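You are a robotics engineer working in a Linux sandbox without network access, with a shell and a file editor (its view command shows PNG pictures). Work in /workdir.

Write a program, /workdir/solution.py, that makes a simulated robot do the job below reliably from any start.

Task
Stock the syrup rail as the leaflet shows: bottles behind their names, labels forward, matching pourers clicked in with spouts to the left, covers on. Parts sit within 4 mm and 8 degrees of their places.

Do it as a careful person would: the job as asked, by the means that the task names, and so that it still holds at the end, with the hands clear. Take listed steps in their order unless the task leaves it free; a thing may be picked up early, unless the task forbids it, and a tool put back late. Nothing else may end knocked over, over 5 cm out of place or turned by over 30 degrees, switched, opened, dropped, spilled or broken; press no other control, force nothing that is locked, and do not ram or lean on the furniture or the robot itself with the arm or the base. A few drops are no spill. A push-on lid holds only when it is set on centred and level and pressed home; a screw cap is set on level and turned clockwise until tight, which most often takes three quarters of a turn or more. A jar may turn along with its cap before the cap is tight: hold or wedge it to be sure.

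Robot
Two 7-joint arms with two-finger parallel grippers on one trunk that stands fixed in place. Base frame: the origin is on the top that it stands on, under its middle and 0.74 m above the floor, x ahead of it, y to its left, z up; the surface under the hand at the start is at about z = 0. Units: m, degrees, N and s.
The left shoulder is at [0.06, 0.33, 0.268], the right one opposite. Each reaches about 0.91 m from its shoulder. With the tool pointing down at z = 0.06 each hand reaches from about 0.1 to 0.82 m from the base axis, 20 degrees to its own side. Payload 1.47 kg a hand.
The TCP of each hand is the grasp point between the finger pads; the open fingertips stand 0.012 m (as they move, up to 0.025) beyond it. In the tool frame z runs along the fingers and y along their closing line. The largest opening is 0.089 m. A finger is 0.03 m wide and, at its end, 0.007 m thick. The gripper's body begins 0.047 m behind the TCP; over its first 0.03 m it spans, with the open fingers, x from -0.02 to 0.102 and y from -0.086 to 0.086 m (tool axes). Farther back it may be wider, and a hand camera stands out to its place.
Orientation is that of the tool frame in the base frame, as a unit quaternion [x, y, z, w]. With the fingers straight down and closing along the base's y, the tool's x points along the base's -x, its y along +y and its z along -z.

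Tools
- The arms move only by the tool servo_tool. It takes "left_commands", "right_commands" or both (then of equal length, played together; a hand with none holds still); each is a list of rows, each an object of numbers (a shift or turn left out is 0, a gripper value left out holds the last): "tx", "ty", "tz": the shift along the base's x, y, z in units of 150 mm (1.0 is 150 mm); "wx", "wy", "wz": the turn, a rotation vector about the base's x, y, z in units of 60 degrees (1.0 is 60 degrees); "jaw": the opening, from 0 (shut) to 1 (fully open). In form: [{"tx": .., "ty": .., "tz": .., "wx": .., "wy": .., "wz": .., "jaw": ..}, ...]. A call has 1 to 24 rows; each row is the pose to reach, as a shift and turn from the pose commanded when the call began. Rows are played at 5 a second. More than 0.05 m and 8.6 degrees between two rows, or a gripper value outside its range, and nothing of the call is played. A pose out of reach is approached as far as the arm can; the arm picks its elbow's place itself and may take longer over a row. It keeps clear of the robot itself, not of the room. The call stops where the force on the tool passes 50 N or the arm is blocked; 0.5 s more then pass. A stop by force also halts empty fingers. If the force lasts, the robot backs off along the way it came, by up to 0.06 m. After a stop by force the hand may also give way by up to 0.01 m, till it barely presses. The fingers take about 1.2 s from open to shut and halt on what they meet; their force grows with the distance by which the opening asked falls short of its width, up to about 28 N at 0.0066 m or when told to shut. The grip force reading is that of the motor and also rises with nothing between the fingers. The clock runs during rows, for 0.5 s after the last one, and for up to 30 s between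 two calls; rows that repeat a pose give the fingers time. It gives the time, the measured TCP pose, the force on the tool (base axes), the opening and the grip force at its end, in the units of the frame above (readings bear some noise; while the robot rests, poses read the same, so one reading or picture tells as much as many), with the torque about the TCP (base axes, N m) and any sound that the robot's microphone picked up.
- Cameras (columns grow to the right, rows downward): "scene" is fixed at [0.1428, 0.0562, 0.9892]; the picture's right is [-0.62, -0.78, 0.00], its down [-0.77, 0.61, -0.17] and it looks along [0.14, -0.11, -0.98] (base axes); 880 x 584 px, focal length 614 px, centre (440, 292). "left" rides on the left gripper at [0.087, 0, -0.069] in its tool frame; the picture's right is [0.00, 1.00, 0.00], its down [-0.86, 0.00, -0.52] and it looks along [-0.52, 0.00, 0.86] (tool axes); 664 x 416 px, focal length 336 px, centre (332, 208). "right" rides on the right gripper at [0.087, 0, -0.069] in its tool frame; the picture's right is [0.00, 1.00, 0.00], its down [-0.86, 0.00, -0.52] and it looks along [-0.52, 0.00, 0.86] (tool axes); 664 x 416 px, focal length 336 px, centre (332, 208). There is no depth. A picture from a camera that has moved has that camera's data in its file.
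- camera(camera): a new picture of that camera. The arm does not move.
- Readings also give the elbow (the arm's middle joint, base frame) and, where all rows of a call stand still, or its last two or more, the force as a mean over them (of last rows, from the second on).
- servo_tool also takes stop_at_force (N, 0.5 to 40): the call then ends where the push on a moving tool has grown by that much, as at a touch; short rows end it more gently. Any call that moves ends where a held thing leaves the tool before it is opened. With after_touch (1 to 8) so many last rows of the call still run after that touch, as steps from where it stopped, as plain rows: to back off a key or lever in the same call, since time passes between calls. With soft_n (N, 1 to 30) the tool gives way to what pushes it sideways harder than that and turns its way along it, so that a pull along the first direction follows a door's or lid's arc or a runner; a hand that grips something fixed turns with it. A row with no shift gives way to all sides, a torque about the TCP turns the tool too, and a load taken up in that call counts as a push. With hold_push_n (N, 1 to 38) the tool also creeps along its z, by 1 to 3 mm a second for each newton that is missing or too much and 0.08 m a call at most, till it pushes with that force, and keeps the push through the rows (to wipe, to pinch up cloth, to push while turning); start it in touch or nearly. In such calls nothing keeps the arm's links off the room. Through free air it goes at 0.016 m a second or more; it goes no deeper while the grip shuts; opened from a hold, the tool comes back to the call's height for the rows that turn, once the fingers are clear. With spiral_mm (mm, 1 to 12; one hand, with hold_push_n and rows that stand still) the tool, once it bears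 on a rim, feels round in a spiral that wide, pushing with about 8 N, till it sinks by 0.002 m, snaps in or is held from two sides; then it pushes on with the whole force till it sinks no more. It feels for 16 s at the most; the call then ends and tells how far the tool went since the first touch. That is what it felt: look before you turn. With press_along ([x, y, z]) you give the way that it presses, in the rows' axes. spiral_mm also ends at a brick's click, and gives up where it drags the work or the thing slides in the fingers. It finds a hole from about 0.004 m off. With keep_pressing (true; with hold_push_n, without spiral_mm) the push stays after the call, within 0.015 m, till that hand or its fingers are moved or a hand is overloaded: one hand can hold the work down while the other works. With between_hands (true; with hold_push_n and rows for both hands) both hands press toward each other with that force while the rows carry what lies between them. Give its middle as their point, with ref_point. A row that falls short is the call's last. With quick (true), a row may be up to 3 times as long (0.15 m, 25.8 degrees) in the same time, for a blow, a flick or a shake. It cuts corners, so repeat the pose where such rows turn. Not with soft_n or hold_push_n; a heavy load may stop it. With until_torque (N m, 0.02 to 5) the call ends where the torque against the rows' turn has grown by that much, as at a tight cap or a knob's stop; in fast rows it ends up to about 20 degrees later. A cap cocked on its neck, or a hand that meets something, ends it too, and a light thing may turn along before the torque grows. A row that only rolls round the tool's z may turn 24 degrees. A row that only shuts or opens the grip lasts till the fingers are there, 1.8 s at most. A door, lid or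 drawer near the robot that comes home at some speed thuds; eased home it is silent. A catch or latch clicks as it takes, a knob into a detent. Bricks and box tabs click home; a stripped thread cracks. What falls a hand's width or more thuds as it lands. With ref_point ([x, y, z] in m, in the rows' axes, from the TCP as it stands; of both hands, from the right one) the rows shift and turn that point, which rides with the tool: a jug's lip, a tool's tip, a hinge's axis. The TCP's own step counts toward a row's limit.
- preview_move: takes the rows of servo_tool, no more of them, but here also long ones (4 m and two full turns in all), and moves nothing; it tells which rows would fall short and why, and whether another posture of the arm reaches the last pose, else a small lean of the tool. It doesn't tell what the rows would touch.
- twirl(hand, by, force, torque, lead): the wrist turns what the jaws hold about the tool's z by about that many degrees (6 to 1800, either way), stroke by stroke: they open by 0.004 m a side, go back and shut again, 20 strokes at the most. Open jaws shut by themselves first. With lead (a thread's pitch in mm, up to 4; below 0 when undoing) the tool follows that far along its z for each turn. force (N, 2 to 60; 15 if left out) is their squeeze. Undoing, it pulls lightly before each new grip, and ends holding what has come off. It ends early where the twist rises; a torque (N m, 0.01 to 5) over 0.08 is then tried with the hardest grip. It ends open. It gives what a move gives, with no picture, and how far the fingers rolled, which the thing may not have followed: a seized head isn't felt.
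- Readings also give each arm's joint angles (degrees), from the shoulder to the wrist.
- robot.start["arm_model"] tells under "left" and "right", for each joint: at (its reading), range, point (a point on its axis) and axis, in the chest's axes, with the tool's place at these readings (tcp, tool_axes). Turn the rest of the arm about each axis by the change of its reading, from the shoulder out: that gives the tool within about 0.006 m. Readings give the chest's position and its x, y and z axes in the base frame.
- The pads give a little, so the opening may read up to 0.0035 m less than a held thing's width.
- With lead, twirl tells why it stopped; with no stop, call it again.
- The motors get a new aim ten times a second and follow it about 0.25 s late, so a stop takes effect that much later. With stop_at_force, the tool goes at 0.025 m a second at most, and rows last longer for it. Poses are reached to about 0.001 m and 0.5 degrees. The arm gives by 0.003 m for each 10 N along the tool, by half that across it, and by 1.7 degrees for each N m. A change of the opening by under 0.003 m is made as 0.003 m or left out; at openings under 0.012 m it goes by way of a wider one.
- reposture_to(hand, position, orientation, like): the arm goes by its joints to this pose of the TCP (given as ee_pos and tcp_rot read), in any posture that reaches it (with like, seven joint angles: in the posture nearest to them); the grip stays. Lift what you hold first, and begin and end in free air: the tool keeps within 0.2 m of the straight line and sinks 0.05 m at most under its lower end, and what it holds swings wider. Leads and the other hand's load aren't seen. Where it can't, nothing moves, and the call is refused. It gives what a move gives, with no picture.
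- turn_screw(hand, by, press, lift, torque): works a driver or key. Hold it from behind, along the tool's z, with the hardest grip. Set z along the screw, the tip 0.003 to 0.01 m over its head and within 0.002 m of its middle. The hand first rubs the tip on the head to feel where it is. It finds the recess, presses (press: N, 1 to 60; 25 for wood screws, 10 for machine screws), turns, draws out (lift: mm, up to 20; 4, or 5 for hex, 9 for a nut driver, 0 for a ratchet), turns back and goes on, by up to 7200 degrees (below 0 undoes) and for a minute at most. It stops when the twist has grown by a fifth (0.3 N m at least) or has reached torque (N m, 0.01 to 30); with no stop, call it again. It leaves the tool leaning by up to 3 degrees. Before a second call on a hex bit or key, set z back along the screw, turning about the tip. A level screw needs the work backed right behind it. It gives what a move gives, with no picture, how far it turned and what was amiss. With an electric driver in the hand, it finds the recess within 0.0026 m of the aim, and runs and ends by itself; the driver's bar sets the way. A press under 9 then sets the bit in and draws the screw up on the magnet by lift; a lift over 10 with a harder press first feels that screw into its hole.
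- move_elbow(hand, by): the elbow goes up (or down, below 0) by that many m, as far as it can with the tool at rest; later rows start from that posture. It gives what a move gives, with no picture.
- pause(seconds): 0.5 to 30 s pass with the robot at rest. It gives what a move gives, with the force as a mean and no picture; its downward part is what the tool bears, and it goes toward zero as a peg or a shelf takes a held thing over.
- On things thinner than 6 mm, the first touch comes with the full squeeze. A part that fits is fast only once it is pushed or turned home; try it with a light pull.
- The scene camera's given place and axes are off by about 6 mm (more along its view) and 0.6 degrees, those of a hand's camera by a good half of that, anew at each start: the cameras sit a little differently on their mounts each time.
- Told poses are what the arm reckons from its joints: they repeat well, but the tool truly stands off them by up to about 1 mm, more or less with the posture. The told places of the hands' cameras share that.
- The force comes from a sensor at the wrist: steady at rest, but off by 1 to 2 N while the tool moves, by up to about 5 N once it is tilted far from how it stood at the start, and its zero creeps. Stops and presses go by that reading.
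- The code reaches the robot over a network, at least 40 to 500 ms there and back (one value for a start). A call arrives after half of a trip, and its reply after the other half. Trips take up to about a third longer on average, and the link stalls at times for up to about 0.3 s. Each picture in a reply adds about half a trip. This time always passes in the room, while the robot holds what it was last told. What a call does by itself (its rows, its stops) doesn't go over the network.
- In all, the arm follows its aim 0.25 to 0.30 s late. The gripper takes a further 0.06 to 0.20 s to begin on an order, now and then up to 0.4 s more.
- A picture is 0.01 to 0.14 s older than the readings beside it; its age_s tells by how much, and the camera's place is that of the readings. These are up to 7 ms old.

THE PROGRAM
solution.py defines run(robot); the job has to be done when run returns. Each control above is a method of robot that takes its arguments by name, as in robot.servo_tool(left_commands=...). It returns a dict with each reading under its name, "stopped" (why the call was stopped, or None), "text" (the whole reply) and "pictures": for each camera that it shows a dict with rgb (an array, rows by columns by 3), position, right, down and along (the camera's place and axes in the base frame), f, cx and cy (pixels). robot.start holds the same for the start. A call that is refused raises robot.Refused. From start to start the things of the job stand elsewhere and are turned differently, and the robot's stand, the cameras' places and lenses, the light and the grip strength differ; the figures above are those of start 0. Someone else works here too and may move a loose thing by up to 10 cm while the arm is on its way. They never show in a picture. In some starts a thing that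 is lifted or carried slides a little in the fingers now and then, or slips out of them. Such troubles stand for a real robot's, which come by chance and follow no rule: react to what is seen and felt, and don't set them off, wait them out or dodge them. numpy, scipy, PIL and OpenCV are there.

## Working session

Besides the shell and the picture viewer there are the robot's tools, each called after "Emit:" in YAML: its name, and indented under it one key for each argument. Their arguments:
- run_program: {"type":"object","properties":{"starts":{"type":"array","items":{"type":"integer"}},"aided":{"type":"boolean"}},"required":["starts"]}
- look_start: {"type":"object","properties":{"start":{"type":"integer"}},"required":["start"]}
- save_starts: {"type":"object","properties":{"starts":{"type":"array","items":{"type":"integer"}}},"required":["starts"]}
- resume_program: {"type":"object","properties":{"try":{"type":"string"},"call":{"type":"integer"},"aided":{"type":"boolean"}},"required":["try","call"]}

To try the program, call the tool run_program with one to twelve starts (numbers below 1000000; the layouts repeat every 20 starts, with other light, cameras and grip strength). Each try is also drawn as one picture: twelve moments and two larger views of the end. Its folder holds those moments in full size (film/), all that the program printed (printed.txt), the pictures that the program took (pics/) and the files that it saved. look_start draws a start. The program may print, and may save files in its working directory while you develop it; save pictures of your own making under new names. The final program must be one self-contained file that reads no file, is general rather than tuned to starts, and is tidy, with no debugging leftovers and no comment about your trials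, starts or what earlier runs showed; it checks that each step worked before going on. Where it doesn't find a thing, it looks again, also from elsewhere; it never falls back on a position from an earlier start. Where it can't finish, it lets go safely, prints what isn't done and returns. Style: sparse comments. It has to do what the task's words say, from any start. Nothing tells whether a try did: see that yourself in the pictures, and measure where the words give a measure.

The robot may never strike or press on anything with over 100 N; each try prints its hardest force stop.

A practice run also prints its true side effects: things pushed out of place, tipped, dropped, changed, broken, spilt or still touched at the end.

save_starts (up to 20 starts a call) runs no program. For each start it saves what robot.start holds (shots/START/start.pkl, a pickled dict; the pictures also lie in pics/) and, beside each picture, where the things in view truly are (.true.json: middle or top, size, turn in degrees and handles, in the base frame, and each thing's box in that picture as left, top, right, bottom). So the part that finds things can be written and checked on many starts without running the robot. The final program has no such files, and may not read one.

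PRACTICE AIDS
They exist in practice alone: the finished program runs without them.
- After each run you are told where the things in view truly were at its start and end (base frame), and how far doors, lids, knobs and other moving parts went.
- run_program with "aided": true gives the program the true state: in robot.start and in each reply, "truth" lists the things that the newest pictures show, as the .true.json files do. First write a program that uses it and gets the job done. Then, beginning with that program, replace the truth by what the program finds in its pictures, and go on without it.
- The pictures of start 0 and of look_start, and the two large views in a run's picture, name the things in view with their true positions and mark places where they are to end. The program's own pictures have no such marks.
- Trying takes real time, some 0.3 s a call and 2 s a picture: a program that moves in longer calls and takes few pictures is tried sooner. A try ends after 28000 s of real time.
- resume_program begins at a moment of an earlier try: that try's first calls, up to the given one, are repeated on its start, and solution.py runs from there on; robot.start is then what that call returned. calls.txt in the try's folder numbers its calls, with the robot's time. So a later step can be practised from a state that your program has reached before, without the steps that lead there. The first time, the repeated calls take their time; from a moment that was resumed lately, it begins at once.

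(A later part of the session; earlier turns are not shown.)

```bash
cd /workdir && cat src/v1.py
```

```text
"""Stock the syrup rail: bottles, then pourers, then covers, all with the left hand.

Lengths are in metres, angles in degrees. A thing's place is the middle of its foot.
"""
from collections import namedtuple
from contextlib import suppress
from functools import cache
from itertools import chain, islice, product
from operator import itemgetter

import cv2
import numpy as np
from scipy.optimize import least_squares, linear_sum_assignment
from scipy.spatial.transform import Rotation

UP = np.array([0.0, 0.0, 1.0])
BOARD_TOP = 0.012
RAIL_TOP, RAIL_LENGTH, RAIL_WIDTH = 0.062, 0.2922, 0.0679
HOLE_RADIUS, HOLE_PITCH = 0.0259, 0.070

# Hue, hue tolerance and least saturation of each syrup and its pourer, in the leaflet's order.
SYRUPS = {'honey': (38, 16, 0.54), 'grenadine': (-2, 18, 0.36),
          'mint': (138, 35, 0.26), 'violet': (262, 30, 0.26)}

# rims: (radius, height, angles from and to, either side of the camera); walls: (radius, from, to);
# tint: (radius, height) of rings that show the syrup's colour; bulk: (radius, top) for clearance;
# rest, entry, seat: the foot's height when loose, when it first meets its place, and when home;
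# pinch, width: where it is gripped; least_fit: how well its outline must fit in a search.
Shape = namedtuple('Shape', 'name rims walls tint bulk rest entry seat pinch width least_fit')
BOTTLE = Shape('bottle',
               rims=[(0.0139, 0.1363, 0, 180), (0.0093, 0.1356, 0, 180), (0.025, 0.003, 0, 75)],
               walls=[(0.025, 0.008, 0.055)],
               tint=[(0.019, 0.088), (0.019, 0.078), (0.008, 0.05)],
               bulk=[(0.025, 0.1), (0.014, 0.136)],
               rest=BOARD_TOP, entry=RAIL_TOP, seat=0.020, pinch=0.127, width=0.0267, least_fit=0.4)
POURER = Shape('pourer',
               rims=[(0.0174, 0.0188, 0, 75), (0.0174, 0.0208, 75, 120), (0.0132, 0.0299, 0, 150)],
               walls=[],
               tint=[(0.015, 0.0205), (0.009, 0.03)],
               bulk=[(0.018, 0.03), (0.0125, 0.07)],
               rest=0.016, entry=0.156, seat=0.138, pinch=0.0355, width=0.0267, least_fit=0.58)
COVER = Shape('cover',
              rims=[(0.0149, 0.0517, 0, 180), (0.0151, 0.0003, 0, 90)],
              walls=[(0.015, 0.005, 0.04)],
              tint=[],
              bulk=[(0.0175, 0.054)],
              rest=BOARD_TOP, entry=0.208, seat=0.159, pinch=0.039, width=0.0325, least_fit=0.58)
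SQUEEZED_COVER = COVER._replace(walls=[], rims=[(0.0169, 0.0003, 0, 30), (0.0165, 0.0003, 30, 60),
                                                (0.0156, 0.0003, 60, 90), (0.0142, 0.0517, 60, 150)])
SEATED_COVER = COVER._replace(rims=[(0.0159, 0.0517, 30, 90), (0.015, 0.0517, 90, 180)], walls=[(0.0155, 0.015, 0.05)])


def wrap(angle):
    return (angle + 180.0) % 360.0 - 180.0


def unit(angle):
    angle = np.radians(angle)
    return np.stack([np.cos(angle), np.sin(angle), np.zeros_like(angle)], axis=-1)


def bearing(vector):
    return float(np.degrees(np.arctan2(vector[1], vector[0])))


def apart(a, b):
    return np.linalg.norm(np.asarray(a)[..., :2] - np.asarray(b)[..., :2], axis=-1)


def ramp(value, low, high):
    return np.clip((value - low) / (high - low), 0.0, 1.0)


def arc(centre, radius, angles):
    return centre + radius * unit(angles), unit(angles + 90)


def segment(a, b, count):
    shares = (np.arange(count)[:, None] + 0.5) / count
    return a + (b - a) * shares, np.tile((b - a) / np.linalg.norm(b - a), (count, 1))


def joined(curves):
    return tuple(np.vstack(part) for part in zip(*curves))


def grid(centre, reach, step, yreach=None):
    xs, ys = (np.arange(-round(r / step), round(r / step) + 1) * step for r in (reach, yreach or reach))
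    return centre + np.stack(np.meshgrid(xs, ys, [0.0], indexing='ij'), axis=-1).reshape(-1, 3)


class View:
    """A picture with its camera, whose told place is corrected by a mount error."""

    def __init__(self, picture, mount):
        u, _, v = np.linalg.svd(np.column_stack([picture['right'], picture['down'], picture['along']]))
        self.told = np.array(picture['position'], float), u @ v
        self.focal = picture['f']
        self.middle = np.array([picture['cx'], picture['cy']]) - 0.5
        self.remount(mount)

        self.image = cv2.GaussianBlur(picture['rgb'].astype(np.float32), (0, 0), 0.8)
        self.size = np.array(self.image.shape[1::-1])
        gx, gy = (cv2.Sobel(self.image, cv2.CV_32F, *order, scale=0.25) for order in ((1, 0), (0, 1)))
        xx, yy, xy = (cv2.GaussianBlur(g.sum(axis=2), (0, 0), 0.7) for g in (gx * gx, gy * gy, gx * gy))
        self.grain = max(1.5, float(np.sqrt(np.percentile(xx + yy, 25))))
        self.sharp = np.dstack([xx - yy, 2 * xy]) / (xx + yy + (2.5 * self.grain) ** 2)[..., None]
        self.soft = cv2.GaussianBlur(self.sharp, (0, 0), 1.2)

        hue, saturation, value = cv2.split(cv2.cvtColor(self.image / 255, cv2.COLOR_RGB2HSV))
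        self.tints = {syrup: (ramp(-abs(wrap(hue - middle)), -spread - 6, -spread + 6) * ramp(value, 0.06, 0.14)
                              * ramp(saturation, least - 0.07, least + 0.07)).astype(np.float32)
                      for syrup, (middle, spread, least) in SYRUPS.items()}

    def remount(self, mount):
        position, axes = self.told
        self.position = position + axes @ mount[:3]
        self.axes = axes @ Rotation.from_rotvec(mount[3:]).as_matrix()

    def pixels(self, points):
        local = (points - self.position) @ self.axes
        return self.middle + self.focal * local[..., :2] / np.maximum(local[..., 2:], 1e-3)

    def shows(self, points, border=4):
        pixels = self.pixels(points)
        return np.all((pixels > border) & (pixels < self.size - 1 - border), axis=-1)

    def sample(self, layer, pixels):
        flat = pixels.reshape(-1, 2).astype(np.float32)
        padded = np.pad(flat, ((0, -len(flat) % 1024), (0, 0))).reshape(-1, 1024, 2)
        values = cv2.remap(layer, padded, None, cv2.INTER_LINEAR)
        return values.reshape(-1, *layer.shape[2:])[:len(flat)].reshape(pixels.shape[:-1] + layer.shape[2:])

    def frame(self, points, tangents):
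        """Pixels of curve points, and the curve's normals there."""
        pixels = self.pixels(points)
        along = self.pixels(points + 1e-4 * tangents) - pixels
        return pixels, along[..., ::-1] * [-1, 1] / (np.linalg.norm(along, axis=-1, keepdims=True) + 1e-12)

    def agreement(self, points, tangents, soft=False):
        """1 where an edge runs along the curve, -1 where one crosses it, 0 where there is none."""
        pixels, normals = self.frame(points, tangents)
        field = self.sample(self.soft if soft else self.sharp, pixels)
        x, y = normals[..., 0], normals[..., 1]
        return field[..., 0] * (x * x - y * y) + field[..., 1] * 2 * x * y

    def edges(self, points, tangents, window):
        """The strongest edge within so many pixels across each curve point, its normal and weight."""
        pixels, normals = self.frame(points, tangents)
        offsets = np.arange(-window - 1, window + 1.01, 0.5)
        across = pixels[:, None] + normals[:, None] * offsets[:, None]
        along = (normals[:, ::-1] * [1, -1])[:, None]
        profile = sum(self.sample(self.image, across + k * along) for k in range(-2, 3)) / 5
        slope = 2 * np.linalg.norm(profile[:, 2:] - profile[:, :-2], axis=2)
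        best = np.argmax(slope[:, 1:-1], axis=1) + 1
        before, peak, after = (slope[np.arange(len(best)), best + k] for k in (-1, 0, 1))
        shift = offsets[best + 1] + 0.25 * (before - after) / np.minimum(before - 2 * peak + after, -1e-6)
        clear = (peak >= np.maximum(before, after)) & self.shows(points, window + 4)
        weight = clear * ramp(peak, self.grain, 4 * self.grain)
        return pixels + normals * np.where(clear, shift, 0)[:, None], normals, weight


def snap(views, curves, guess, windows, prior=0.0):
    """Adjust parameters till curves(view, parameters) lie on the edges that the views show."""
    value = guess = np.array(guess, float)
    for window in windows:
        found = [view.edges(*curves(view, value), window) for view in views]

        def misses(trial):
            parts = [prior * (trial - guess)]
            for view, (pixels, normals, weight) in zip(views, found):
                points = curves(view, trial)[0]
                parts.append(((view.pixels(points) - pixels) * normals).sum(axis=1) * weight)
            return np.concatenate(parts)

        value = least_squares(misses, value, loss='cauchy', f_scale=window / 4, x_scale=1e-3, max_nfev=20).x
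    return value


def outline(shape, view, feet, spacing=7.5):
    """Points and tangents of the edges that a shape shows to a view, for one foot or many."""
    feet = feet[..., None, :]
    toward = view.position - feet
    facing = np.degrees(np.arctan2(toward[..., 1], toward[..., 0]))
    points, tangents = [], []
    for side in (-1, 1):
        for radius, height, start, end in shape.rims:
            angles = facing + side * np.arange(start + spacing / 2, end, spacing)
            points.append(feet + height * UP + radius * unit(angles))
            tangents.append(unit(angles + 90))
        for radius, low, high in shape.walls:
            grazing = np.degrees(np.arccos(radius / np.maximum(apart(view.position, feet), radius)))
            heights = np.linspace(low, high, int(90 / spacing))[:, None]
            points.append(feet + radius * unit(facing + side * grazing) + heights * UP)
            tangents.append(np.broadcast_to(UP, points[-1].shape))
    return np.concatenate(points, axis=-2), np.concatenate(tangents, axis=-2)


def likeness(views, shape, feet, rough=False):
    """How well the shape's outline fits at each foot: 1 at best, about 0 by chance."""
    return np.mean([view.agreement(*outline(shape, view, feet, 22.5 if rough else 7.5), soft=rough).mean(axis=-1)
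                    for view in views], axis=0)


def tinted(view, rings, feet, syrup):
    """The share of a syrup's colour on rings (radius, height) round each foot."""
    points = np.vstack([height * UP + radius * unit(np.arange(0.0, 360, 45)) for radius, height in rings])
    return view.sample(view.tints[syrup], view.pixels(feet[..., None, :] + points)).mean(axis=-1)


def peaks(places, scores, count, spacing):
    found, scores = [], scores.copy()
    while len(found) < count and scores.max() > 0:
        found.append(places[np.argmax(scores)])
        scores[apart(places, found[-1]) < spacing] = 0
    return found


def locate(views, shape, near, reach, depths=(0.0,), free_height=True):
    """The shape's foot within reach of a guess, and how well it fits there."""
    feet = np.vstack([grid(near + depth * UP, reach, 0.0014) for depth in depths])
    rough = likeness(views, shape, feet, rough=True)
    feet = np.vstack([grid(foot, 0.0012, 0.0006) for foot in feet[np.argsort(-rough)[:8]]])
    foot = feet[np.argmax(likeness(views, shape, feet))]
    foot = snap(views, lambda view, at: outline(shape, view, at), foot, (2.5, 1.5),
                prior=np.array([1, 1, 300 if free_height else 3e4]))
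    return foot, float(likeness(views, shape, foot))


def locate_held(view, shape, pads, heading):
    """The foot of a thing in the fingers, which may have slid down them, and how well it fits."""
    model = SQUEEZED_COVER if shape is COVER else shape
    fits = {slide: locate([view], model, pads - (shape.pinch + slide) * UP, 0.003, free_height=False)
            for slide in np.arange(0, 0.021, 0.004)}
    slide = max(fits, key=lambda slide: fits[slide][1] - 4 * slide)
    foot, fit = fits[slide]
    # One view leaves the depth vague, so go along the ray to where the thing is under the pads.
    ray = foot + 0.7 * shape.pinch * UP - view.position
    off = (foot - pads) @ unit(heading)
    return foot - ray * min((off - np.clip(off, 0, 0.001)) / (ray @ unit(heading)), -slide / ray[2]), fit


def search(view, shape, middle, syrup=None):
    """The likeliest places of a loose thing round a middle, as (fit, foot), the best first."""
    feet = grid(np.r_[middle[:2], shape.rest], 0.3, 0.003, 0.45)
    feet = feet[view.shows(feet + shape.bulk[0][1] * UP, 8)]
    if not len(feet):
        return []
    if syrup is None:
        scores = np.concatenate([likeness([view], shape, part, rough=True)
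                                 for part in np.array_split(feet, len(feet) // 4000 + 1)])
        guesses, reach = peaks(feet, scores, 8, 0.022), 0.003
    else:
        halo = [(shape.bulk[0][0] + 0.012, shape.tint[0][1])]
        scores = tinted(view, shape.tint, feet, syrup) - 0.6 * tinted(view, halo, feet, syrup) - 0.3
        guesses, reach = peaks(feet, scores, 5, 0.022), 0.014
    found = []
    for guess in guesses:
        foot, fit = locate([view], shape, guess, reach, free_height=False)
        if syrup is None or tinted(view, shape.tint, foot, syrup) > 0.35:
            found.append((fit, foot))
    found.sort(key=lambda entry: -entry[0])
    return [entry for i, entry in enumerate(found) if all(apart(entry[1], f[1]) > 0.025 for f in found[:i])]


class Rail:
    """The rail's top: its middle, and the bearing from its front toward its back."""

    def __init__(self, x, y, turn):
        self.middle, self.turn = np.array([x, y, RAIL_TOP]), turn
        self.back, self.left = unit(turn), unit(turn + 90)

    def at(self, back, left):
        return self.middle + back * self.back + left * self.left

    def hole(self, slot):
        """The top of a hole; slots count from the left."""
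        return self.at(0, (1.5 - slot) * HOLE_PITCH)

    def ground(self, points):
        """The height of the board, or of the table beside it, under points."""
        local = (points - self.at(-0.045, 0)) @ np.column_stack([self.back, self.left])
        return BOARD_TOP * np.all(abs(local) < [0.166, 0.296], axis=-1)

    def curves(self, slots=range(4), spacing=7.5):
        corners = [self.at(a * RAIL_WIDTH / 2, b * RAIL_LENGTH / 2)
                   for a, b in ((-1, -1), (1, -1), (1, 1), (-1, 1), (-1, -1))]
        sides = [segment(a, b, int(apart(a, b) * 1300 / spacing)) for a, b in zip(corners, corners[1:])]
        return joined(sides + [arc(self.hole(slot), HOLE_RADIUS, np.arange(0, 360, spacing)) for slot in slots])

    def fit(self, view, slots=range(4)):
        points, tangents = self.curves(slots)
        return float(view.agreement(points, tangents).sum() / max(view.shows(points).sum(), 40))

    def names(self, view):
        """The slot of each syrup by the colours of the name plates, or None if they are not clear."""
        plate = (np.linspace(-0.018, 0.018, 9)[:, None, None] * self.left
                 + np.linspace(-0.018, -0.008, 4)[:, None] * UP - RAIL_WIDTH / 2 * self.back)
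        shares = np.array([[view.sample(view.tints[syrup], view.pixels(self.hole(slot) + plate)).mean()
                            for slot in range(4)] for syrup in SYRUPS])
        rows, slots = linear_sum_assignment(shares, maximize=True)
        return dict(zip(SYRUPS, slots)) if np.sort(shares[rows, slots])[1] > 0.3 else None


def find_rail(view):
    """The likeliest rail in a view, and how well it fits."""
    step = 0.002
    xs, ys = np.arange(0.05, 0.7, step), np.arange(-0.55, 0.45, step)
    plane = np.stack(np.meshgrid(xs, ys, [RAIL_TOP], indexing='ij'), axis=-1)[:, :, 0]
    straight, diagonal = (view.agreement(plane, unit(angle), soft=True).astype(np.float32) for angle in (0.0, 45.0))
    best = (-np.inf,)
    for turn in np.arange(-40, 40.1, 2):
        points, tangents = Rail(0, 0, turn).curves()
        rows, columns = (np.round(points[:, :2] / step).astype(int) + 80).T
        doubled = 2 * np.arctan2(tangents[:, 1], tangents[:, 0])
        scores = 0
        for layer, weights in ((straight, np.cos(doubled)), (diagonal, np.sin(doubled))):
            kernel = np.zeros((161, 161), np.float32)
            np.add.at(kernel, (rows, columns), weights)
            scores = scores + cv2.filter2D(layer, -1, kernel, borderType=cv2.BORDER_CONSTANT)
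        i, j = np.unravel_index(np.argmax(scores), scores.shape)
        best = max(best, (scores[i, j], xs[i], ys[j], turn))
    rail = refit_rail([view], Rail(*best[1:]), range(4), (5, 3, 2))
    return rail, rail.fit(view)


def refit_rail(views, rail, slots, windows):
    def placed(value):
        return Rail(value[0], value[1], np.degrees(value[2]))

    guess = [*rail.middle[:2], np.radians(rail.turn)]
    return placed(snap(views, lambda view, value: placed(value).curves(slots), guess, windows, prior=1.0))


def calibrate(views, rail):
    """The camera's mount error and the rail's place, from views of the empty rail."""
    def curves(view, value):
        view.remount(value[:6])
        return Rail(value[6], value[7], np.degrees(value[8])).curves()

    guess = [0] * 6 + [*rail.middle[:2], np.radians(rail.turn)]
    value = snap(views, curves, guess, (14, 10, 6, 4, 2, 2), prior=10.0)
    for view in views:
        view.remount(value[:6])
    return value[:6], Rail(value[6], value[7], np.degrees(value[8]))
```

```bash
cd /workdir && cat src/v2.py src/v3.py && cat build.py ed.py dsum.py && cat src/x_b2.py src/x_all.py
```

```text
def spout_outline(view, foot, angles):
    """Edges of a pourer's bent tube, its tip and its vent pin, for one spout bearing or many."""
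    out = unit(np.asarray(angles, float))[..., None, :]
    bend, tip = foot + 0.0515 * UP, foot + 0.0683 * UP + 0.0094 * out
    along = (tip - bend) / np.linalg.norm(tip - bend, axis=-1, keepdims=True)
    shares = np.linspace(0.2, 0.95, 12)[:, None]
    spine = bend + (tip - bend) * shares
    across = np.cross(along, view.position - spine)
    across *= (0.003 - 0.0007 * shares) / np.linalg.norm(across, axis=-1, keepdims=True)
    ring = np.arange(0.0, 360, 30)
    curves = [(spine + across, along), (spine - across, along),
              arc(tip, 0.0022, ring), arc(foot + 0.0376 * UP - 0.0079 * out, 0.0012, ring)]
    return tuple(np.concatenate([np.broadcast_to(curve[k], spine.shape) for curve in curves], axis=-2) for k in (0, 1))


def spout_bearing(views, foot):
    """Where a pourer's spout points."""
    angles = np.arange(-180, 180, 2.0)
    scores = np.mean([view.agreement(*spout_outline(view, foot, angles)).mean(axis=-1) for view in views], axis=0)

    def curves(view, value):
        return joined([outline(POURER, view, value[:3], 15), spout_outline(view, value[:3], value[3] * 6000)])

    guess = [*foot, angles[np.argmax(scores)] / 6000]
    value = snap(views, curves, guess, (2, 1.5, 1.5), prior=np.array([500, 500, 3000, 1]))
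    return float(wrap(value[3] * 6000))


def label_bearing(views, foot):
    """Where a bottle's label faces, and how many of its two ends were seen.

    The label is a pale field in a strongly coloured frame.
    """
    step, half = 0.5, 59.0
    angles = np.arange(0, 360, step)
    heights = np.r_[0.0512, np.linspace(0.0565, 0.0715, 9), 0.0772]
    points = foot + 0.0252 * unit(angles) + heights[:, None, None] * UP

    def rolled(values, by):
        return np.roll(values, -round(by / step), axis=-1)

    def contrast(a, b):
        return (a - b) / (a + b + 10)

    field, ends, slopes = np.zeros(len(angles)), np.zeros((2, len(angles))), np.zeros(len(angles))
    for view in views:
        facing = abs(wrap(angles - bearing(view.position - foot)))
        weight = ramp(-facing, -62, -42) * view.shows(points).all(axis=0)
        pale = view.sample(view.image, view.pixels(points)).min(axis=-1)
        inner = np.percentile(pale[1:-1], 75, axis=0)
        framed = ramp(contrast(inner, np.maximum(pale[0], pale[-1])), 0.08, 0.22)
        field += weight * (framed - 0.4)
        band = pale[1:-1].mean(axis=0)
        for k, side in enumerate((-1, 1)):
            inside, border = rolled(band, -side * 3), rolled(band, side * 2.5)
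            ending = rolled(framed, -side * 6) * (1 - rolled(framed, side * 6))
            ends[k] += rolled(weight * ending * ramp(contrast(inside, border), 0.05, 0.25), side * half)
            slopes += rolled(weight * contrast(rolled(band, -side), rolled(band, side)), side * half)
    covered = sum(rolled(field, by) for by in np.arange(-half, half, step)) * step
    best = np.argmax(covered + 15 * ends.sum(axis=0))
    near = (best + np.arange(-10, 11)) % len(angles)
    seen = int((ends[:, near].max(axis=1) > 0.4).sum())
    if seen:
        return float(wrap(angles[near[np.argmax(slopes[near])]])), seen
    likely = np.exp((covered - covered.max()) / 4)
    return bearing(likely @ unit(angles)), 0


# A shape that has fallen over. profile: (radius, height) corners of its turned outline; hub: the height on it
# where it is gripped; girth: its thickness there; tilts: the angles from upright at which it comes to rest;
# slack: a tilt from which it rights itself; skews: the angles from its axis at which the hand can grip it;
# crest: how far above the hub the pads take it end-on; patch: the radius of a ring round the hub, and the
# share of it that shows the syrup's colour at least.
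Fallen = namedtuple('Fallen', 'profile hub girth tilts slack skews crest patch least_fit')
SKEWS = [0, -15, 15, -30, 30, -45, 45, 75, 90, 105]
FALLEN = {
    'bottle': Fallen(profile=[(0.0244, 0.003), (0.0244, 0.082), (0.017, 0.098), (0.0118, 0.108), (0.0122, 0.136)],
                     hub=0.058, girth=0.05, tilts=[90], slack=5, skews=SKEWS[:3], crest=0,
                     patch=(0.021, 0.35), least_fit=0.27),
    'pourer': Fallen(profile=[(0.0075, 0), (0.0085, 0.003), (0.0085, 0.0188), (0.0174, 0.0188), (0.0174, 0.0208),
                              (0.0132, 0.0208), (0.0132, 0.0299), (0.003, 0.0299), (0.003, 0.0515)],
                     hub=0.02, girth=0.034, tilts=[60, 98, 116], slack=0, skews=SKEWS, crest=0.014,
                     patch=(0.007, 0.55), least_fit=0.33),
    'cover': Fallen(profile=[(0.017, 0), (0.0158, 0.0495), (0.011, 0.054)],
                    hub=0.027, girth=0.034, tilts=[91], slack=10, skews=SKEWS[:5] + SKEWS[7:], crest=0,
                    patch=None, least_fit=0.42)}
Lie = namedtuple('Lie', 'fit hub azimuth tilt')


def slanted(azimuth, tilt):
    return unit(float(azimuth)) * np.sin(np.radians(tilt)) + UP * np.cos(np.radians(tilt))


def contour(fallen, sight, axis, spacing):
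    """Points, from the hub, and tangents of a turned shape's contour as seen from a direction."""
    sight = sight / np.linalg.norm(sight)
    across = np.cross(axis, sight)
    sine = np.linalg.norm(across)
    across /= sine
    facing = np.cross(across, axis)
    corners = np.array(fallen.profile) - [0, fallen.hub]
    curves = []
    for radius, height in corners:
        angles = np.linspace(0, 2 * np.pi, int(6.3 * radius / spacing), endpoint=False)[:, None]
        curves.append((height * axis + radius * (np.cos(angles) * facing + np.sin(angles) * across),
                       np.cos(angles) * across - np.sin(angles) * facing))
    for side, (low, high) in product((-1, 1), zip(corners, corners[1:])):
        if high[1] - low[1] > spacing:
            ends = (height * axis + side * radius * across for radius, height in (low, high))
            curves.append(segment(*ends, int((high[1] - low[1]) / spacing)))
    points, tangents = joined(curves)

    discs = np.linspace(corners[:-1], corners[1:], 30).reshape(-1, 2)
    chords = np.sqrt(np.maximum((discs[:, 0] - 0.0005) ** 2 - (points @ across)[:, None] ** 2, 0))
    offsets = (points @ np.cross(sight, across))[:, None] - discs[:, 1] * sine
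    shown = ~np.any(abs(offsets) < chords * max(abs(axis @ sight), 0.05) - 0.0003, axis=1)
    return points[shown], tangents[shown]


def best_lie(views, fallen, hubs, azimuths, tilts, rough=False):
    """Of some hubs, azimuths and tilts, those at which a fallen shape's contour fits best."""
    lies = []
    for azimuth, tilt in product(azimuths, tilts):
        fits = 0
        for view in views:
            points, tangents = contour(fallen, view.position - hubs.mean(axis=0), slanted(azimuth, tilt),
                                       fallen.girth / (8 if rough else 20))
            fits = fits + view.agreement(hubs[:, None] + points, tangents, soft=rough).mean(axis=-1) / len(views)
        lies.append(Lie(float(fits.max()), hubs[np.argmax(fits)], azimuth, tilt))
    return max(lies, key=lambda lie: lie.fit)


def refine_lie(views, fallen, lie):
    hubs = np.vstack([grid(lie.hub + depth * UP, 0.002, 0.0007) for depth in (0, -0.002, 0.002)[:2 * len(views) - 1]])
    return best_lie(views, fallen, hubs, lie.azimuth + np.arange(-8, 9, 4), [lie.tilt])


def snap_lie(views, fallen, lie, window):
    axis = slanted(lie.azimuth, lie.tilt)
    contours = {view: contour(fallen, view.position - lie.hub, axis, fallen.girth / 20) for view in views}

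    def curves(view, value):
        turn = Rotation.from_rotvec(np.cross(axis, slanted(*(lie[2:] + 3000 * value[3:]))))
        return value[:3] + turn.apply(contours[view][0]), turn.apply(contours[view][1])

    value = snap(views, curves, [*lie.hub, 0, 0], [window], prior=10.0)
    return Lie(lie.fit, value[:3], *(lie[2:] + 3000 * value[3:]))


def closeness(view, points, tangents):
    """The share of a curve that has a like edge right on it."""
    pixels, _, weight = view.edges(points, tangents, 3)
    misses = np.linalg.norm(pixels - view.pixels(points), axis=1)
    return float(np.mean(weight * ramp(view.agreement(points, tangents), 0, 0.4) / (1 + misses ** 4)))


def settle_lie(views, fallen, lie):
    """A lie brought onto the edges that some views show, with the share of its contour that is right on them."""
    for window in (4, 3, 2):
        lie = snap_lie(views, fallen, lie, window)
    curves = [contour(fallen, view.position - lie.hub, slanted(*lie[2:]), fallen.girth / 20) for view in views]
    return lie._replace(fit=np.mean([closeness(view, lie.hub + points, tangents)
                                     for view, (points, tangents) in zip(views, curves)]))


def locate_fallen(views, fallen, near):
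    """How a fallen shape lies near a guess, from close views."""
    hubs = np.vstack([grid(near + depth * UP, 0.016, 0.002) for depth in np.arange(-0.009, 0.02, 0.006)])
    lies = [best_lie(views, fallen, hubs, start + np.arange(0, 90, 10), [tilt], rough=True)
            for start, tilt in product(range(0, 360, 90), fallen.tilts)]
    lie = max((settle_lie(views, fallen, refine_lie(views, fallen, lie)) for lie in lies), key=lambda lie: lie.fit)
    lie = max(lie, settle_lie(views, fallen, lie._replace(azimuth=lie.azimuth + 180)), key=lambda lie: lie.fit)
    return lie._replace(tilt=next((tilt for tilt in fallen.tilts if abs(tilt - lie.tilt) < 9), lie.tilt))


def coloured(view, fallen, places, syrup):
    """Whether each place shows a syrup's colour or, without one, a grey lighter or cooler than what is round it."""
    if syrup:
        return tinted(view, [(fallen.patch[0], 0)], places, syrup) > fallen.patch[1]
    inside, around = (view.sample(view.image, view.pixels(places[:, None] + radius * unit(np.arange(0.0, 360, 30))))
                      for radius in (0.009, 0.036))
    colour, ground = np.median(inside, axis=1), np.median(around, axis=1)
    lighter = colour.min(axis=1) > 1.1 * np.percentile(around.min(axis=2), 25, axis=1)
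    cooler = ((ground - colour) @ [1, 0, -1] > 0.1 * ground[:, 0]) & (colour.min(axis=1) > 0.72 * ground.min(axis=1))
    return (colour.min(axis=1) > 0.68 * colour.max(axis=1)) & (lighter | cooler)


def hidden(point, eye, posts):
    line = np.linspace(point, eye, 60)[:, None]
    return bool(np.any((apart(line, posts) < posts[:, 2]) & (line[..., 2] < posts[:, 3])))


def search_fallen(view, fallen, middle, posts, syrup=None):
    """The likeliest ways that a fallen shape lies round a middle."""
    lies = []
    for tile in grid(np.r_[middle[:2], (BOARD_TOP + fallen.girth) / 2], 0.3, 0.06, 0.48):
        hubs = grid(tile, 0.03, 0.003)
        hubs = hubs[view.shows(hubs, 15)]
        if len(hubs):
            hubs = hubs[coloured(view, fallen, hubs, syrup)]
        if len(hubs):
            lies.append(best_lie([view], fallen, hubs, np.arange(0, 360 if syrup else 180, 15), fallen.tilts, True))
    lies = [lie for lie in lies if not hidden(lie.hub + 0.01 * UP, view.position, posts)]
    return [refine_lie([view], fallen, lie) for lie in sorted(lies, key=lambda lie: -lie.fit)[:6]]
import sys
src=''.join(open(f'src/{n}.py').read() for n in ('v1','v2','v3','m1','j1'))
if sys.argv[1]=='final':
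    src=''.join(l for l in src.splitlines(True) if not l.rstrip().endswith('#DEV'))
else:
    src+=''.join(open(f'src/{n}.py').read() for n in ['dev']+sys.argv[2:])
open('solution.py','w').write(src); compile(src,'solution.py','exec'); print(len(src.splitlines()),'lines')
def sub(path,*pairs):
    s=open(path).read()
    for a,b in zip(pairs[::2],pairs[1::2]):
        assert s.count(a)==1,(s.count(a),a)
        s=s.replace(a,b)
    open(path,'w').write(s)
def cut(path,a,b,new):
    s=open(path).read(); i=s.index(a); j=s.index(b,i+1)
    open(path,'w').write(s[:i]+new+s[j:])
import sys,glob,ast
for d in sorted(glob.glob(f'runs/{sys.argv[1]}_*')):
    print('\n==',d,end=' ')
    on=False
    for l in open(d+'/log.txt'):
        if l.startswith('DROPPED'): on=True; print('\n  drop',l.split()[1],end=' ')
        elif 'lie #' in l: print('L',end='')
        elif l.startswith('  right'): print('R',end='')
        elif l.startswith('    views'): print('v',end='')
        elif l.startswith('== ') and on: print('|',end='')
        elif l.startswith('SETBACK'): print(' <'+l[8:42].replace('the ','')+'> ',end='')
        elif '      !' in l and 'thud' not in l and 'left the tool' not in l or '  elbow' in l: print(' {'+l.strip()[:110]+'} ',end='')
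        elif l.startswith(('FAILED','Traceback')): print(' ',l[:70].strip(),end='')


def drop(job, shape, syrup, spot, height, tilt, rng):
    thing = job.find(shape, syrup)
    job.target = thing
    job.observe(thing, job.arm.pose[3]); job.observe(thing, outward(thing.foot))
    job.grip(thing, outward(thing.foot))
    job.held, job.origin = thing, job.arm.pose
    job.arm.move(shifted(job.arm.pose, 0.025 * UP), step=0.0125)
    pose = np.r_[spot[:2], height + shape.pinch, outward(spot) + rng.uniform(-60, 60), job.arm.pose[4], 0]
    for stop in job.way(pose, margin=0.05): job.arm.move(stop)
    job.arm.move(pose + [0, 0, 0, 0, tilt, 0])
    job.arm.jaws(OPENING); job.arm.jaws(0)
    DEV.say('DROPPED', shape.name, round(height, 2), round(tilt), 'call', DEV.calls)
    raise Setback('test drop')


def topple(job, shape, syrup, rng):
    thing = job.find(shape, syrup)
    job.target = thing
    job.observe(thing, job.arm.pose[3]); job.observe(thing, outward(thing.foot))
    job.grip(thing, outward(thing.foot))
    job.held, job.origin = thing, job.arm.pose
    job.arm.move(shifted(job.arm.pose, 0.025 * UP), step=0.0125)
    job.arm.move(job.arm.pose + [0, 0, 0, rng.uniform(-50, 50), 0, 0])
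    job.arm.move(job.arm.pose + [0, 0, 0, 0, rng.choice([-30, 30]), 0])
    job.arm.jaws(0.08); job.arm.move(raised(job.arm.pose)); job.arm.jaws(0)
    DEV.say('DROPPED bottle')
    raise Setback('test drop')


def _run(robot):
    job = Job(robot)
    rng = np.random.default_rng(int(robot.start['pictures']['left']['rgb'].sum()))
    job.prepare()
    shape, test = BOTTLE, rng.choice(list(SYRUPS)[:3])
    for syrup in SYRUPS:
        job.doubted, job.origin = [], None
        try:
            if syrup in (test, 'violet'):
                thing = job.find(shape, syrup)
                job.target = thing
                job.observe(thing, job.arm.pose[3]); job.observe(thing, outward(thing.foot))
                job.grip(thing, outward(thing.foot))
                job.held, job.origin = thing, job.arm.pose
                job.arm.move(shifted(job.arm.pose, 0.02 * UP), step=0.0125)
                for _ in range(200):
                    pose = job.arm.pose + [0, 0, 0, rng.uniform(-50, 50), rng.choice([-22, 22]), 0]
                    if clearance(np.linspace(job.arm.pose, pose, 8), job.posts(thing), .08) > .01 and job.arm.reaches([pose]): break
                job.arm.move(np.r_[pose[:4], job.arm.pose[4:]]); job.arm.move(pose)
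                job.arm.jaws(0.08); job.arm.move(at_height(job.arm.pose, .24)); job.arm.jaws(0)
                DEV.say('DROPPED bottle')
                raise Setback('test drop')
        except (Setback, robot.Refused) as s:
            DEV.say('  ', s); job.recover(); DEV.shot(Thing(shape, syrup, 0))
        try:
            job.stock(shape, syrup)
        except Setback as s:
            DEV.say('FAILED', s)
            break
    job.travel(posed(np.array([0.36, 0.3, 0.33]), -60))


def drop(job, shape, syrup, spot, height, tilt, rng):
    thing = job.find(shape, syrup)
    job.target = thing
    job.observe(thing, job.arm.pose[3]); job.observe(thing, outward(thing.foot))
    job.grip(thing, outward(thing.foot))
    job.held, job.origin = thing, job.arm.pose
    job.arm.move(shifted(job.arm.pose, 0.025 * UP), step=0.0125)
    pose = np.r_[spot[:2], height + shape.pinch, outward(spot) + rng.uniform(-60, 60), job.arm.pose[4], 0]
    for stop in job.way(pose, margin=0.05): job.arm.move(stop)
    job.arm.move(pose + [0, 0, 0, 0, tilt, 0])
    job.arm.jaws(OPENING); job.arm.jaws(0)
    DEV.say('DROPPED', shape.name, round(height, 2), round(tilt), 'call', DEV.calls)
    raise Setback('test drop')


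def topple(job, shape, syrup, rng):
    thing = job.find(shape, syrup)
    job.target = thing
    job.observe(thing, job.arm.pose[3]); job.observe(thing, outward(thing.foot))
    job.grip(thing, outward(thing.foot))
    job.held, job.origin = thing, job.arm.pose
    job.arm.move(shifted(job.arm.pose, 0.025 * UP), step=0.0125)
    job.arm.move(job.arm.pose + [0, 0, 0, rng.uniform(-50, 50), 0, 0])
    job.arm.move(job.arm.pose + [0, 0, 0, 0, rng.choice([-30, 30]), 0])
    job.arm.jaws(0.08); job.arm.move(raised(job.arm.pose)); job.arm.jaws(0)
    DEV.say('DROPPED bottle')
    raise Setback('test drop')


def _run(robot):
    job = Job(robot)
    rng = np.random.default_rng(int(robot.start['pictures']['left']['rgb'].sum()))
    job.prepare()
    for shape, syrup in product((BOTTLE, POURER, COVER), SYRUPS):
        job.doubted, job.origin = [], None
        try:
            if (shape, syrup) == (BOTTLE, 'violet') and rng.random() < .5:
                topple(job, shape, syrup, rng)
            elif shape is COVER and syrup != 'violet' or shape is POURER and syrup in ('honey', 'mint'):
                drop(job, shape, syrup, job.rail.at(rng.uniform(-.14, -.12), rng.uniform(-.12, .12)), rng.uniform(0.08, 0.22), rng.choice([10, 25]), rng)
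        except (Setback, robot.Refused) as s:
            DEV.say('  ', s); job.recover(); DEV.shot(Thing(shape, syrup, 0))
        try:
            job.stock(shape, syrup)
        except Setback as s:
            DEV.say('FAILED', s)
            break
    job.travel(posed(np.array([0.36, 0.3, 0.33]), -60))
```

```bash
cd /workdir && cut -c1-220 runs/058_start2175/log.txt | sed -n '1,200p' | grep -v '^    target\|^    route' | tail -120
```

```text
    lie #33 c178 fit 0.23 [ 0.148 -0.242  0.041] az -6 tilt 90 true 44 err [ -59.888   14.482 -117.987]
    lie #35 c189 fit 0.24 [ 0.141 -0.283  0.05 ] az -161 tilt 90 true 36 err [-106.154  -24.056 -108.095]
    lie #37 c199 fit 0.19 [ 0.159 -0.312  0.025] az 22 tilt 90 true 35 err [ -78.001  -13.206 -133.172]
    views 0 [ 0.152 -0.475  0.031]
    lie #39 c206 fit 0.20 [ 0.224 -0.321  0.022] az -19 tilt 90 true 35 err [-25.618  -1.646 -80.358]
  survey []
  fallen? [(0.57, array([0.12 , 0.002])), (0.56, array([ 0.208, -0.122])), (0.54, array([ 0.199, -0.124])), (0.52, array([0.14 , 0.006])), (0.45, array([ 0.202, -0.004])), (0.45, array([ 0.118, -0.022]))]
    lie #42 c220 fit 0.19 [ 0.128 -0.013  0.047] az 155 tilt 90 true 65 err [ -7.189 -18.403 -96.862]
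    lie #44 c232 fit 0.19 [ 0.209 -0.11   0.022] az 85 tilt 90 true 47 err [ 12.603  26.98  -79.294]
    lie #46 c243 fit 0.23 [ 0.13  -0.005  0.039] az -131 tilt 90 true 47 err [  0.324 -38.044 -62.341]
    lie #48 c254 fit 0.22 [ 0.133 -0.04   0.045] az 180 tilt 90 true 32 err [ -51.354  -12.739 -111.73 ]
    lie #50 c264 fit 0.25 [0.218 0.006 0.046] az -6 tilt 90 true 29 err [ -28.76     1.02  -109.255]
  survey ['mint 0.70 e1']
  fallen? [(0.56, array([0.404, 0.257])), (0.52, array([0.272, 0.104])), (0.5, array([0.401, 0.084])), (0.54, array([0.397, 0.14 ])), (0.52, array([0.283, 0.024])), (0.53, array([0.395, 0.042]))]
    lie #53 c275 fit 0.23 [0.406 0.254 0.04 ] az -48 tilt 90 true 29 err [  3.542 -14.565 -60.426]
    lie #55 c283 fit 0.22 [0.386 0.136 0.028] az 6 tilt 90 true 34 err [ -7.061  -4.496 -73.208]
SETBACK the arm fell short width 0.0488 [  0.4     0.064   0.117 -90.212  15.435   0.356]
  survey ['mint 0.53 e2']
  fallen? [(0.55, array([ 0.05 , -0.142])), (0.5, array([ 0.184, -0.205])), (0.52, array([ 0.123, -0.173])), (0.47, array([ 0.199, -0.211])), (0.47, array([ 0.038, -0.136])), (0.45, array([ 0.152, -0.19 ]))]
    lie #61 c307 fit 0.23 [ 0.062 -0.137  0.019] az 30 tilt 90 true 47 err [ -67.958  -49.652 -138.33 ]
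    lie #63 c319 fit 0.21 [ 0.112 -0.185  0.022] az -132 tilt 90 true 47 err [-24.136 -25.752 -80.204]
    lie #65 c330 fit 0.25 [ 0.171 -0.215  0.035] az 49 tilt 90 true 47 err [-12.497  -8.778 -66.416]
    lie #67 c341 fit 0.23 [ 0.153 -0.198  0.039] az 160 tilt 90 true 47 err [-14.916 -10.892 -63.113]
  survey []
  fallen? [(0.5, array([ 0.161, -0.256])), (0.48, array([ 0.144, -0.289])), (0.46, array([ 0.218, -0.303])), (0.44, array([ 0.144, -0.33 ])), (0.42, array([ 0.201, -0.33 ])), (0.46, array([ 0.16 , -0.433]))]
    lie #70 c363 fit 0.22 [ 0.177 -0.244  0.055] az -3 tilt 90 true 47 err [ -32.525   16.305 -102.01 ]
    lie #72 c374 fit 0.21 [ 0.151 -0.284  0.015] az 19 tilt 90 true 47 err [ -86.397  -23.753 -141.118]
    lie #74 c381 fit 0.23 [ 0.232 -0.324  0.018] az 155 tilt 90 true 43 err [-37.562   3.768 -81.75 ]
    views 1 [ 0.16  -0.433  0.031]
    lie #77 c397 fit 0.27 [ 0.159 -0.328  0.027] az -165 tilt 90 true 28 err [ -95.02   -32.257 -125.818]
    lie #79 c408 fit 0.25 [ 0.206 -0.337  0.022] az -140 tilt 90 true 41 err [-33.07  -25.816 -86.181]
  survey []
  fallen? [(0.6, array([ 0.191, -0.115])), (0.55, array([ 0.019, -0.145])), (0.49, array([0.093, 0.007])), (0.52, array([ 0.199, -0.114])), (0.48, array([ 0.071, -0.121])), (0.48, array([0.158, 0.004]))]
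    lie #82 c422 fit 0.23 [ 0.2   -0.101  0.049] az 79 tilt 90 true 51 err [ 33.862  36.337 -52.906]
    lie #84 c432 fit 0.25 [ 0.001 -0.161  0.047] az -20 tilt 90 true 37 err [-133.207   25.66  -184.612]
    lie #86 c445 fit 0.21 [ 0.076 -0.01   0.03 ] az -31 tilt 90 true 31 err [ -86.049   30.184 -130.146]
    lie #88 c457 fit 0.25 [0.15  0.017 0.047] az -116 tilt 90 true 46 err [  -7.06    10.585 -105.967]
    lie #90 c469 fit 0.22 [ 0.071 -0.133  0.027] az -161 tilt 90 true 23 err [ -50.277  -23.773 -130.883]
  survey ['mint 0.71 e1']
  fallen? [(0.57, array([0.27 , 0.186])), (0.52, array([0.407, 0.15 ])), (0.55, array([0.271, 0.168])), (0.52, array([0.416, 0.174])), (0.51, array([0.26 , 0.239])), (0.51, array([0.26 , 0.239]))]
    lie #93 c480 fit 0.22 [0.275 0.172 0.044] az 96 tilt 90 true 38 err [ 11.017  -1.465 -61.377]
    lie #95 c488 fit 0.21 [0.391 0.142 0.048] az 17 tilt 90 true 38 err [ -1.06   -2.649 -56.499]
    lie #97 c498 fit 0.25 [0.409 0.169 0.029] az 179 tilt 90 true 32 err [ -9.864  -1.357 -71.562]
    lie #99 c506 fit 0.23 [0.278 0.248 0.05 ] az 171 tilt 90 true 33 err [-24.576  10.162 -52.052]
  survey ['mint 0.60 e2']
  fallen? [(0.6, array([0.044, 0.125])), (0.58, array([0.082, 0.108])), (0.58, array([0.082, 0.108])), (0.59, array([0.081, 0.108])), (0.49, array([0.202, 0.103])), (0.5, array([0.2  , 0.104]))]
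    lie #102 c520 fit 0.24 [0.024 0.112 0.021] az -9 tilt 90 true 62 err [ -93.064   50.916 -175.887]
    lie #104 c530 fit 0.21 [0.1   0.094 0.024] az 141 tilt 90 true 28 err [ -65.851   42.529 -133.364]
    lie #106 c538 fit 0.20 [0.206 0.114 0.047] az -109 tilt 90 true 31 err [ 11.476  -0.106 -54.441]
  survey ['mint 0.77 e0']
  fallen? []
SETBACK the bottle was not found within reach width 0.0488 [   0.26   -0.06    0.39 -170.      0.      0.  ]
  survey ['mint 0.50 e2']
  fallen? [(0.5, array([ 0.037, -0.13 ])), (0.5, array([ 0.156, -0.211])), (0.49, array([ 0.104, -0.165])), (0.51, array([ 0.138, -0.195])), (0.48, array([ 0.043, -0.133])), (0.5, array([ 0.139, -0.196]))]
    lie #112 c561 fit 0.24 [ 0.155 -0.195  0.031] az 11 tilt 90 true 27 err [ -5.614   5.085 -67.116]
    lie #114 c572 fit 0.24 [ 0.026 -0.133  0.043] az 168 tilt 90 true 57 err [-103.466  -64.498 -150.951]
    lie #116 c581 fit 0.20 [ 0.171 -0.208  0.052] az 170 tilt 90 true 27 err [-25.939   5.452 -47.344]
    lie #118 c593 fit 0.22 [ 0.114 -0.168  0.039] az 173 tilt 90 true 27 err [-31.215   1.995 -59.093]
  survey []
  fallen? [(0.36, array([ 0.17 , -0.337])), (0.38, array([ 0.127, -0.508])), (0.39, array([ 0.146, -0.299])), (0.37, array([ 0.061, -0.493])), (0.37, array([ 0.148, -0.432])), (0.33, array([ 0.151, -0.437]))]
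    lie #121 c608 fit 0.25 [ 0.144 -0.283  0.023] az 170 tilt 90 true 16 err [ -47.239  -66.538 -123.775]
    views 0 [ 0.127 -0.508  0.031]
    views 1 [ 0.148 -0.432  0.031]
    views 0 [ 0.061 -0.493  0.031]
    lie #124 c624 fit 0.23 [ 0.186 -0.324  0.053] az 1 tilt 90 true 15 err [-58.402 -16.766 -92.704]
  survey []
  fallen? [(0.46, array([ 0.242, -0.104])), (0.44, array([ 0.245, -0.044])), (0.41, array([ 0.164, -0.118])), (0.41, array([ 0.132, -0.129])), (0.43, array([ 0.019, -0.112])), (0.43, array([0.094, 0.008]))]
    lie #127 c637 fit 0.20 [ 0.227 -0.093  0.045] az -28 tilt 90 true 30 err [-32.472   0.673 -41.57 ]
    lie #129 c648 fit 0.24 [ 0.258 -0.049  0.044] az 175 tilt 90 true 15 err [-26.839   0.42  -47.57 ]
    lie #131 c661 fit 0.22 [ 0.081 -0.004  0.04 ] az -31 tilt 90 true 17 err [ -79.756   30.71  -106.595]
    lie #133 c673 fit 0.26 [-0.001 -0.13   0.048] az -19 tilt 90 true 12 err [-131.57    23.365 -167.787]
    lie #135 c682 fit 0.19 [ 0.115 -0.112  0.022] az 141 tilt 90 true 12 err [-15.822  16.703 -70.007]
      ! 688 servo_tool ['heard: thud', 'stopped in row 19 (left hand): the held thing left the tool; the commanded pose is now the measured one']
SETBACK stopped in row 19 (left hand): the held thing left the tool; the commanded pose is now the measured one width 0.046 [ 0.164 -0.118  0.27   8.947 -0.123 -0.105]
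  survey ['grenadine 0.41 e9']
    choose [  0.224  -0.201   0.178 -72.879   0.      0.   ] wish -73 room 53 []
    observe  #140 c701 h-27 l0 fit 0.31 [ 215.188 -191.981   15.343] err [-2.   2.1  6.3] tilt 90
SETBACK the bottle is not where it was expected width 0.046 [  0.224  -0.201   0.188 -27.007   0.      0.   ]
  survey []
  fallen? [(0.69, array([ 0.209, -0.184])), (0.5, array([ 0.197, -0.167])), (0.47, array([ 0.221, -0.199])), (0.42, array([ 0.188, -0.133]))]
    lie #145 c717 fit 0.40 [ 0.21  -0.186  0.039] az -55 tilt 90 true 90 err [-0.998  0.183  1.806]
    lie #147 c726 fit 0.32 [ 0.209 -0.184  0.038] az -55 tilt 90 true 90 err [-2.234  2.089  0.854]
    lie #149 c736 fit 0.20 [ 0.181 -0.145  0.019] az 129 tilt 90 true 90 err [-42.09   57.083 -17.736]
  survey []
  fallen? [(0.32, array([ 0.19, -0.16])), (0.41, array([ 0.207, -0.187])), (0.35, array([ 0.22 , -0.208]))]
  survey []
  fallen? [(0.57, array([ 0.217, -0.188])), (0.4, array([ 0.23 , -0.202])), (0.39, array([ 0.191, -0.156])), (0.35, array([ 0.307, -0.048]))]
    lie #153 c751 fit 0.42 [ 0.211 -0.186  0.039] az -55 tilt 90 true 90 err [-0.869  0.112  1.761]
    lie #155 c763 fit 0.23 [ 0.293 -0.05   0.05 ] az 90 tilt 90 true 90 err [ 76.105 154.347  13.195]
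  survey []
  fallen? [(0.4, array([ 0.203, -0.192])), (0.4, array([ 0.203, -0.192])), (0.38, array([ 0.203, -0.192])), (0.39, array([ 0.203, -0.192])), (0.34, array([0.132, 0.404])), (0.31, array([0.269, 0.403]))]
  survey []
  fallen? [(0.39, array([ 0.183, -0.149])), (0.35, array([0.281, 0.137])), (0.32, array([0.235, 0.408]))]
    lie #159 c777 fit 0.45 [0.289 0.136 0.024] az -3 tilt 90 true 90 err [ 81.699 329.712 -12.638]
  survey ['grenadine 0.47 e320']
    choose [  0.278   0.12    0.178 -43.83    0.      0.   ] wish -44 room 41 []
    observe  #161 c784 h-20 l0 fit 0.44 [269.915 121.17    1.454] err [ 52.8 315.3  -7.5] tilt 90
    observe  #162 c787 h-152 l0 fit 0.11 [269.156 120.276   1.525] err [ 52.  314.4  -7.5] tilt 90
SETBACK the bottle is not where it was expected width 0.046 [   0.27     0.121    0.177 -152.284    0.       0.   ]
  survey []
  fallen? [(0.4, array([0.204, 0.408])), (0.34, array([0.263, 0.133])), (0.41, array([0.199, 0.408])), (0.34, array([0.244, 0.14 ]))]
SETBACK the arm fell short width 0.0464 [ 0.256  0.483  0.168 54.258 -0.716  0.11 ]
  survey []
  fallen? [(0.35, array([0.202, 0.408])), (0.34, array([0.262, 0.134])), (0.38, array([0.199, 0.408])), (0.34, array([0.247, 0.14 ]))]
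SETBACK the arm fell short width 0.0456 [ 0.256  0.482  0.168 53.899 -0.667 -0.047]
FAILED the arm fell short
ELBOW [-0.124  0.08   0.319] [0.343 0.542 0.566]
FINAL rail [0.35, -0.105, 0.037] -90.0 time 1334.0 calls 821
FINAL small honey bottle -1 106 [0.02, 0.156] yaw 8 tilt 0
FINAL dust cover -71 -370 [-0.004, 0.038] yaw -175 tilt 91
FINAL small grenadine bottle -134 -90 [0.009, 0.065] yaw -55 tilt 90
FINAL dust cover -42 -172 [0.004, 0.054] yaw 25 tilt 91
FINAL small mint bottle -231 112 [-0.009, 0.073] yaw 1 tilt 100
FINAL dust cover -20 -260 [0.012, 0.066] yaw 0 tilt 0
FINAL small violet bottle -302 18 [-0.002, 0.052] yaw -119 tilt 90
FINAL dust cover -8 -196 [0.012, 0.066] yaw -1 tilt 0
FINAL yellow pourer -27 240 [0.016, 0.086] yaw 68 tilt 0
FINAL red pourer -83 242 [0.016, 0.086] yaw -165 tilt 0
FINAL green pourer 30 235 [0.016, 0.086] yaw -81 tilt 0
FINAL purple pourer -143 246 [0.016, 0.086] yaw 123 tilt 0
```

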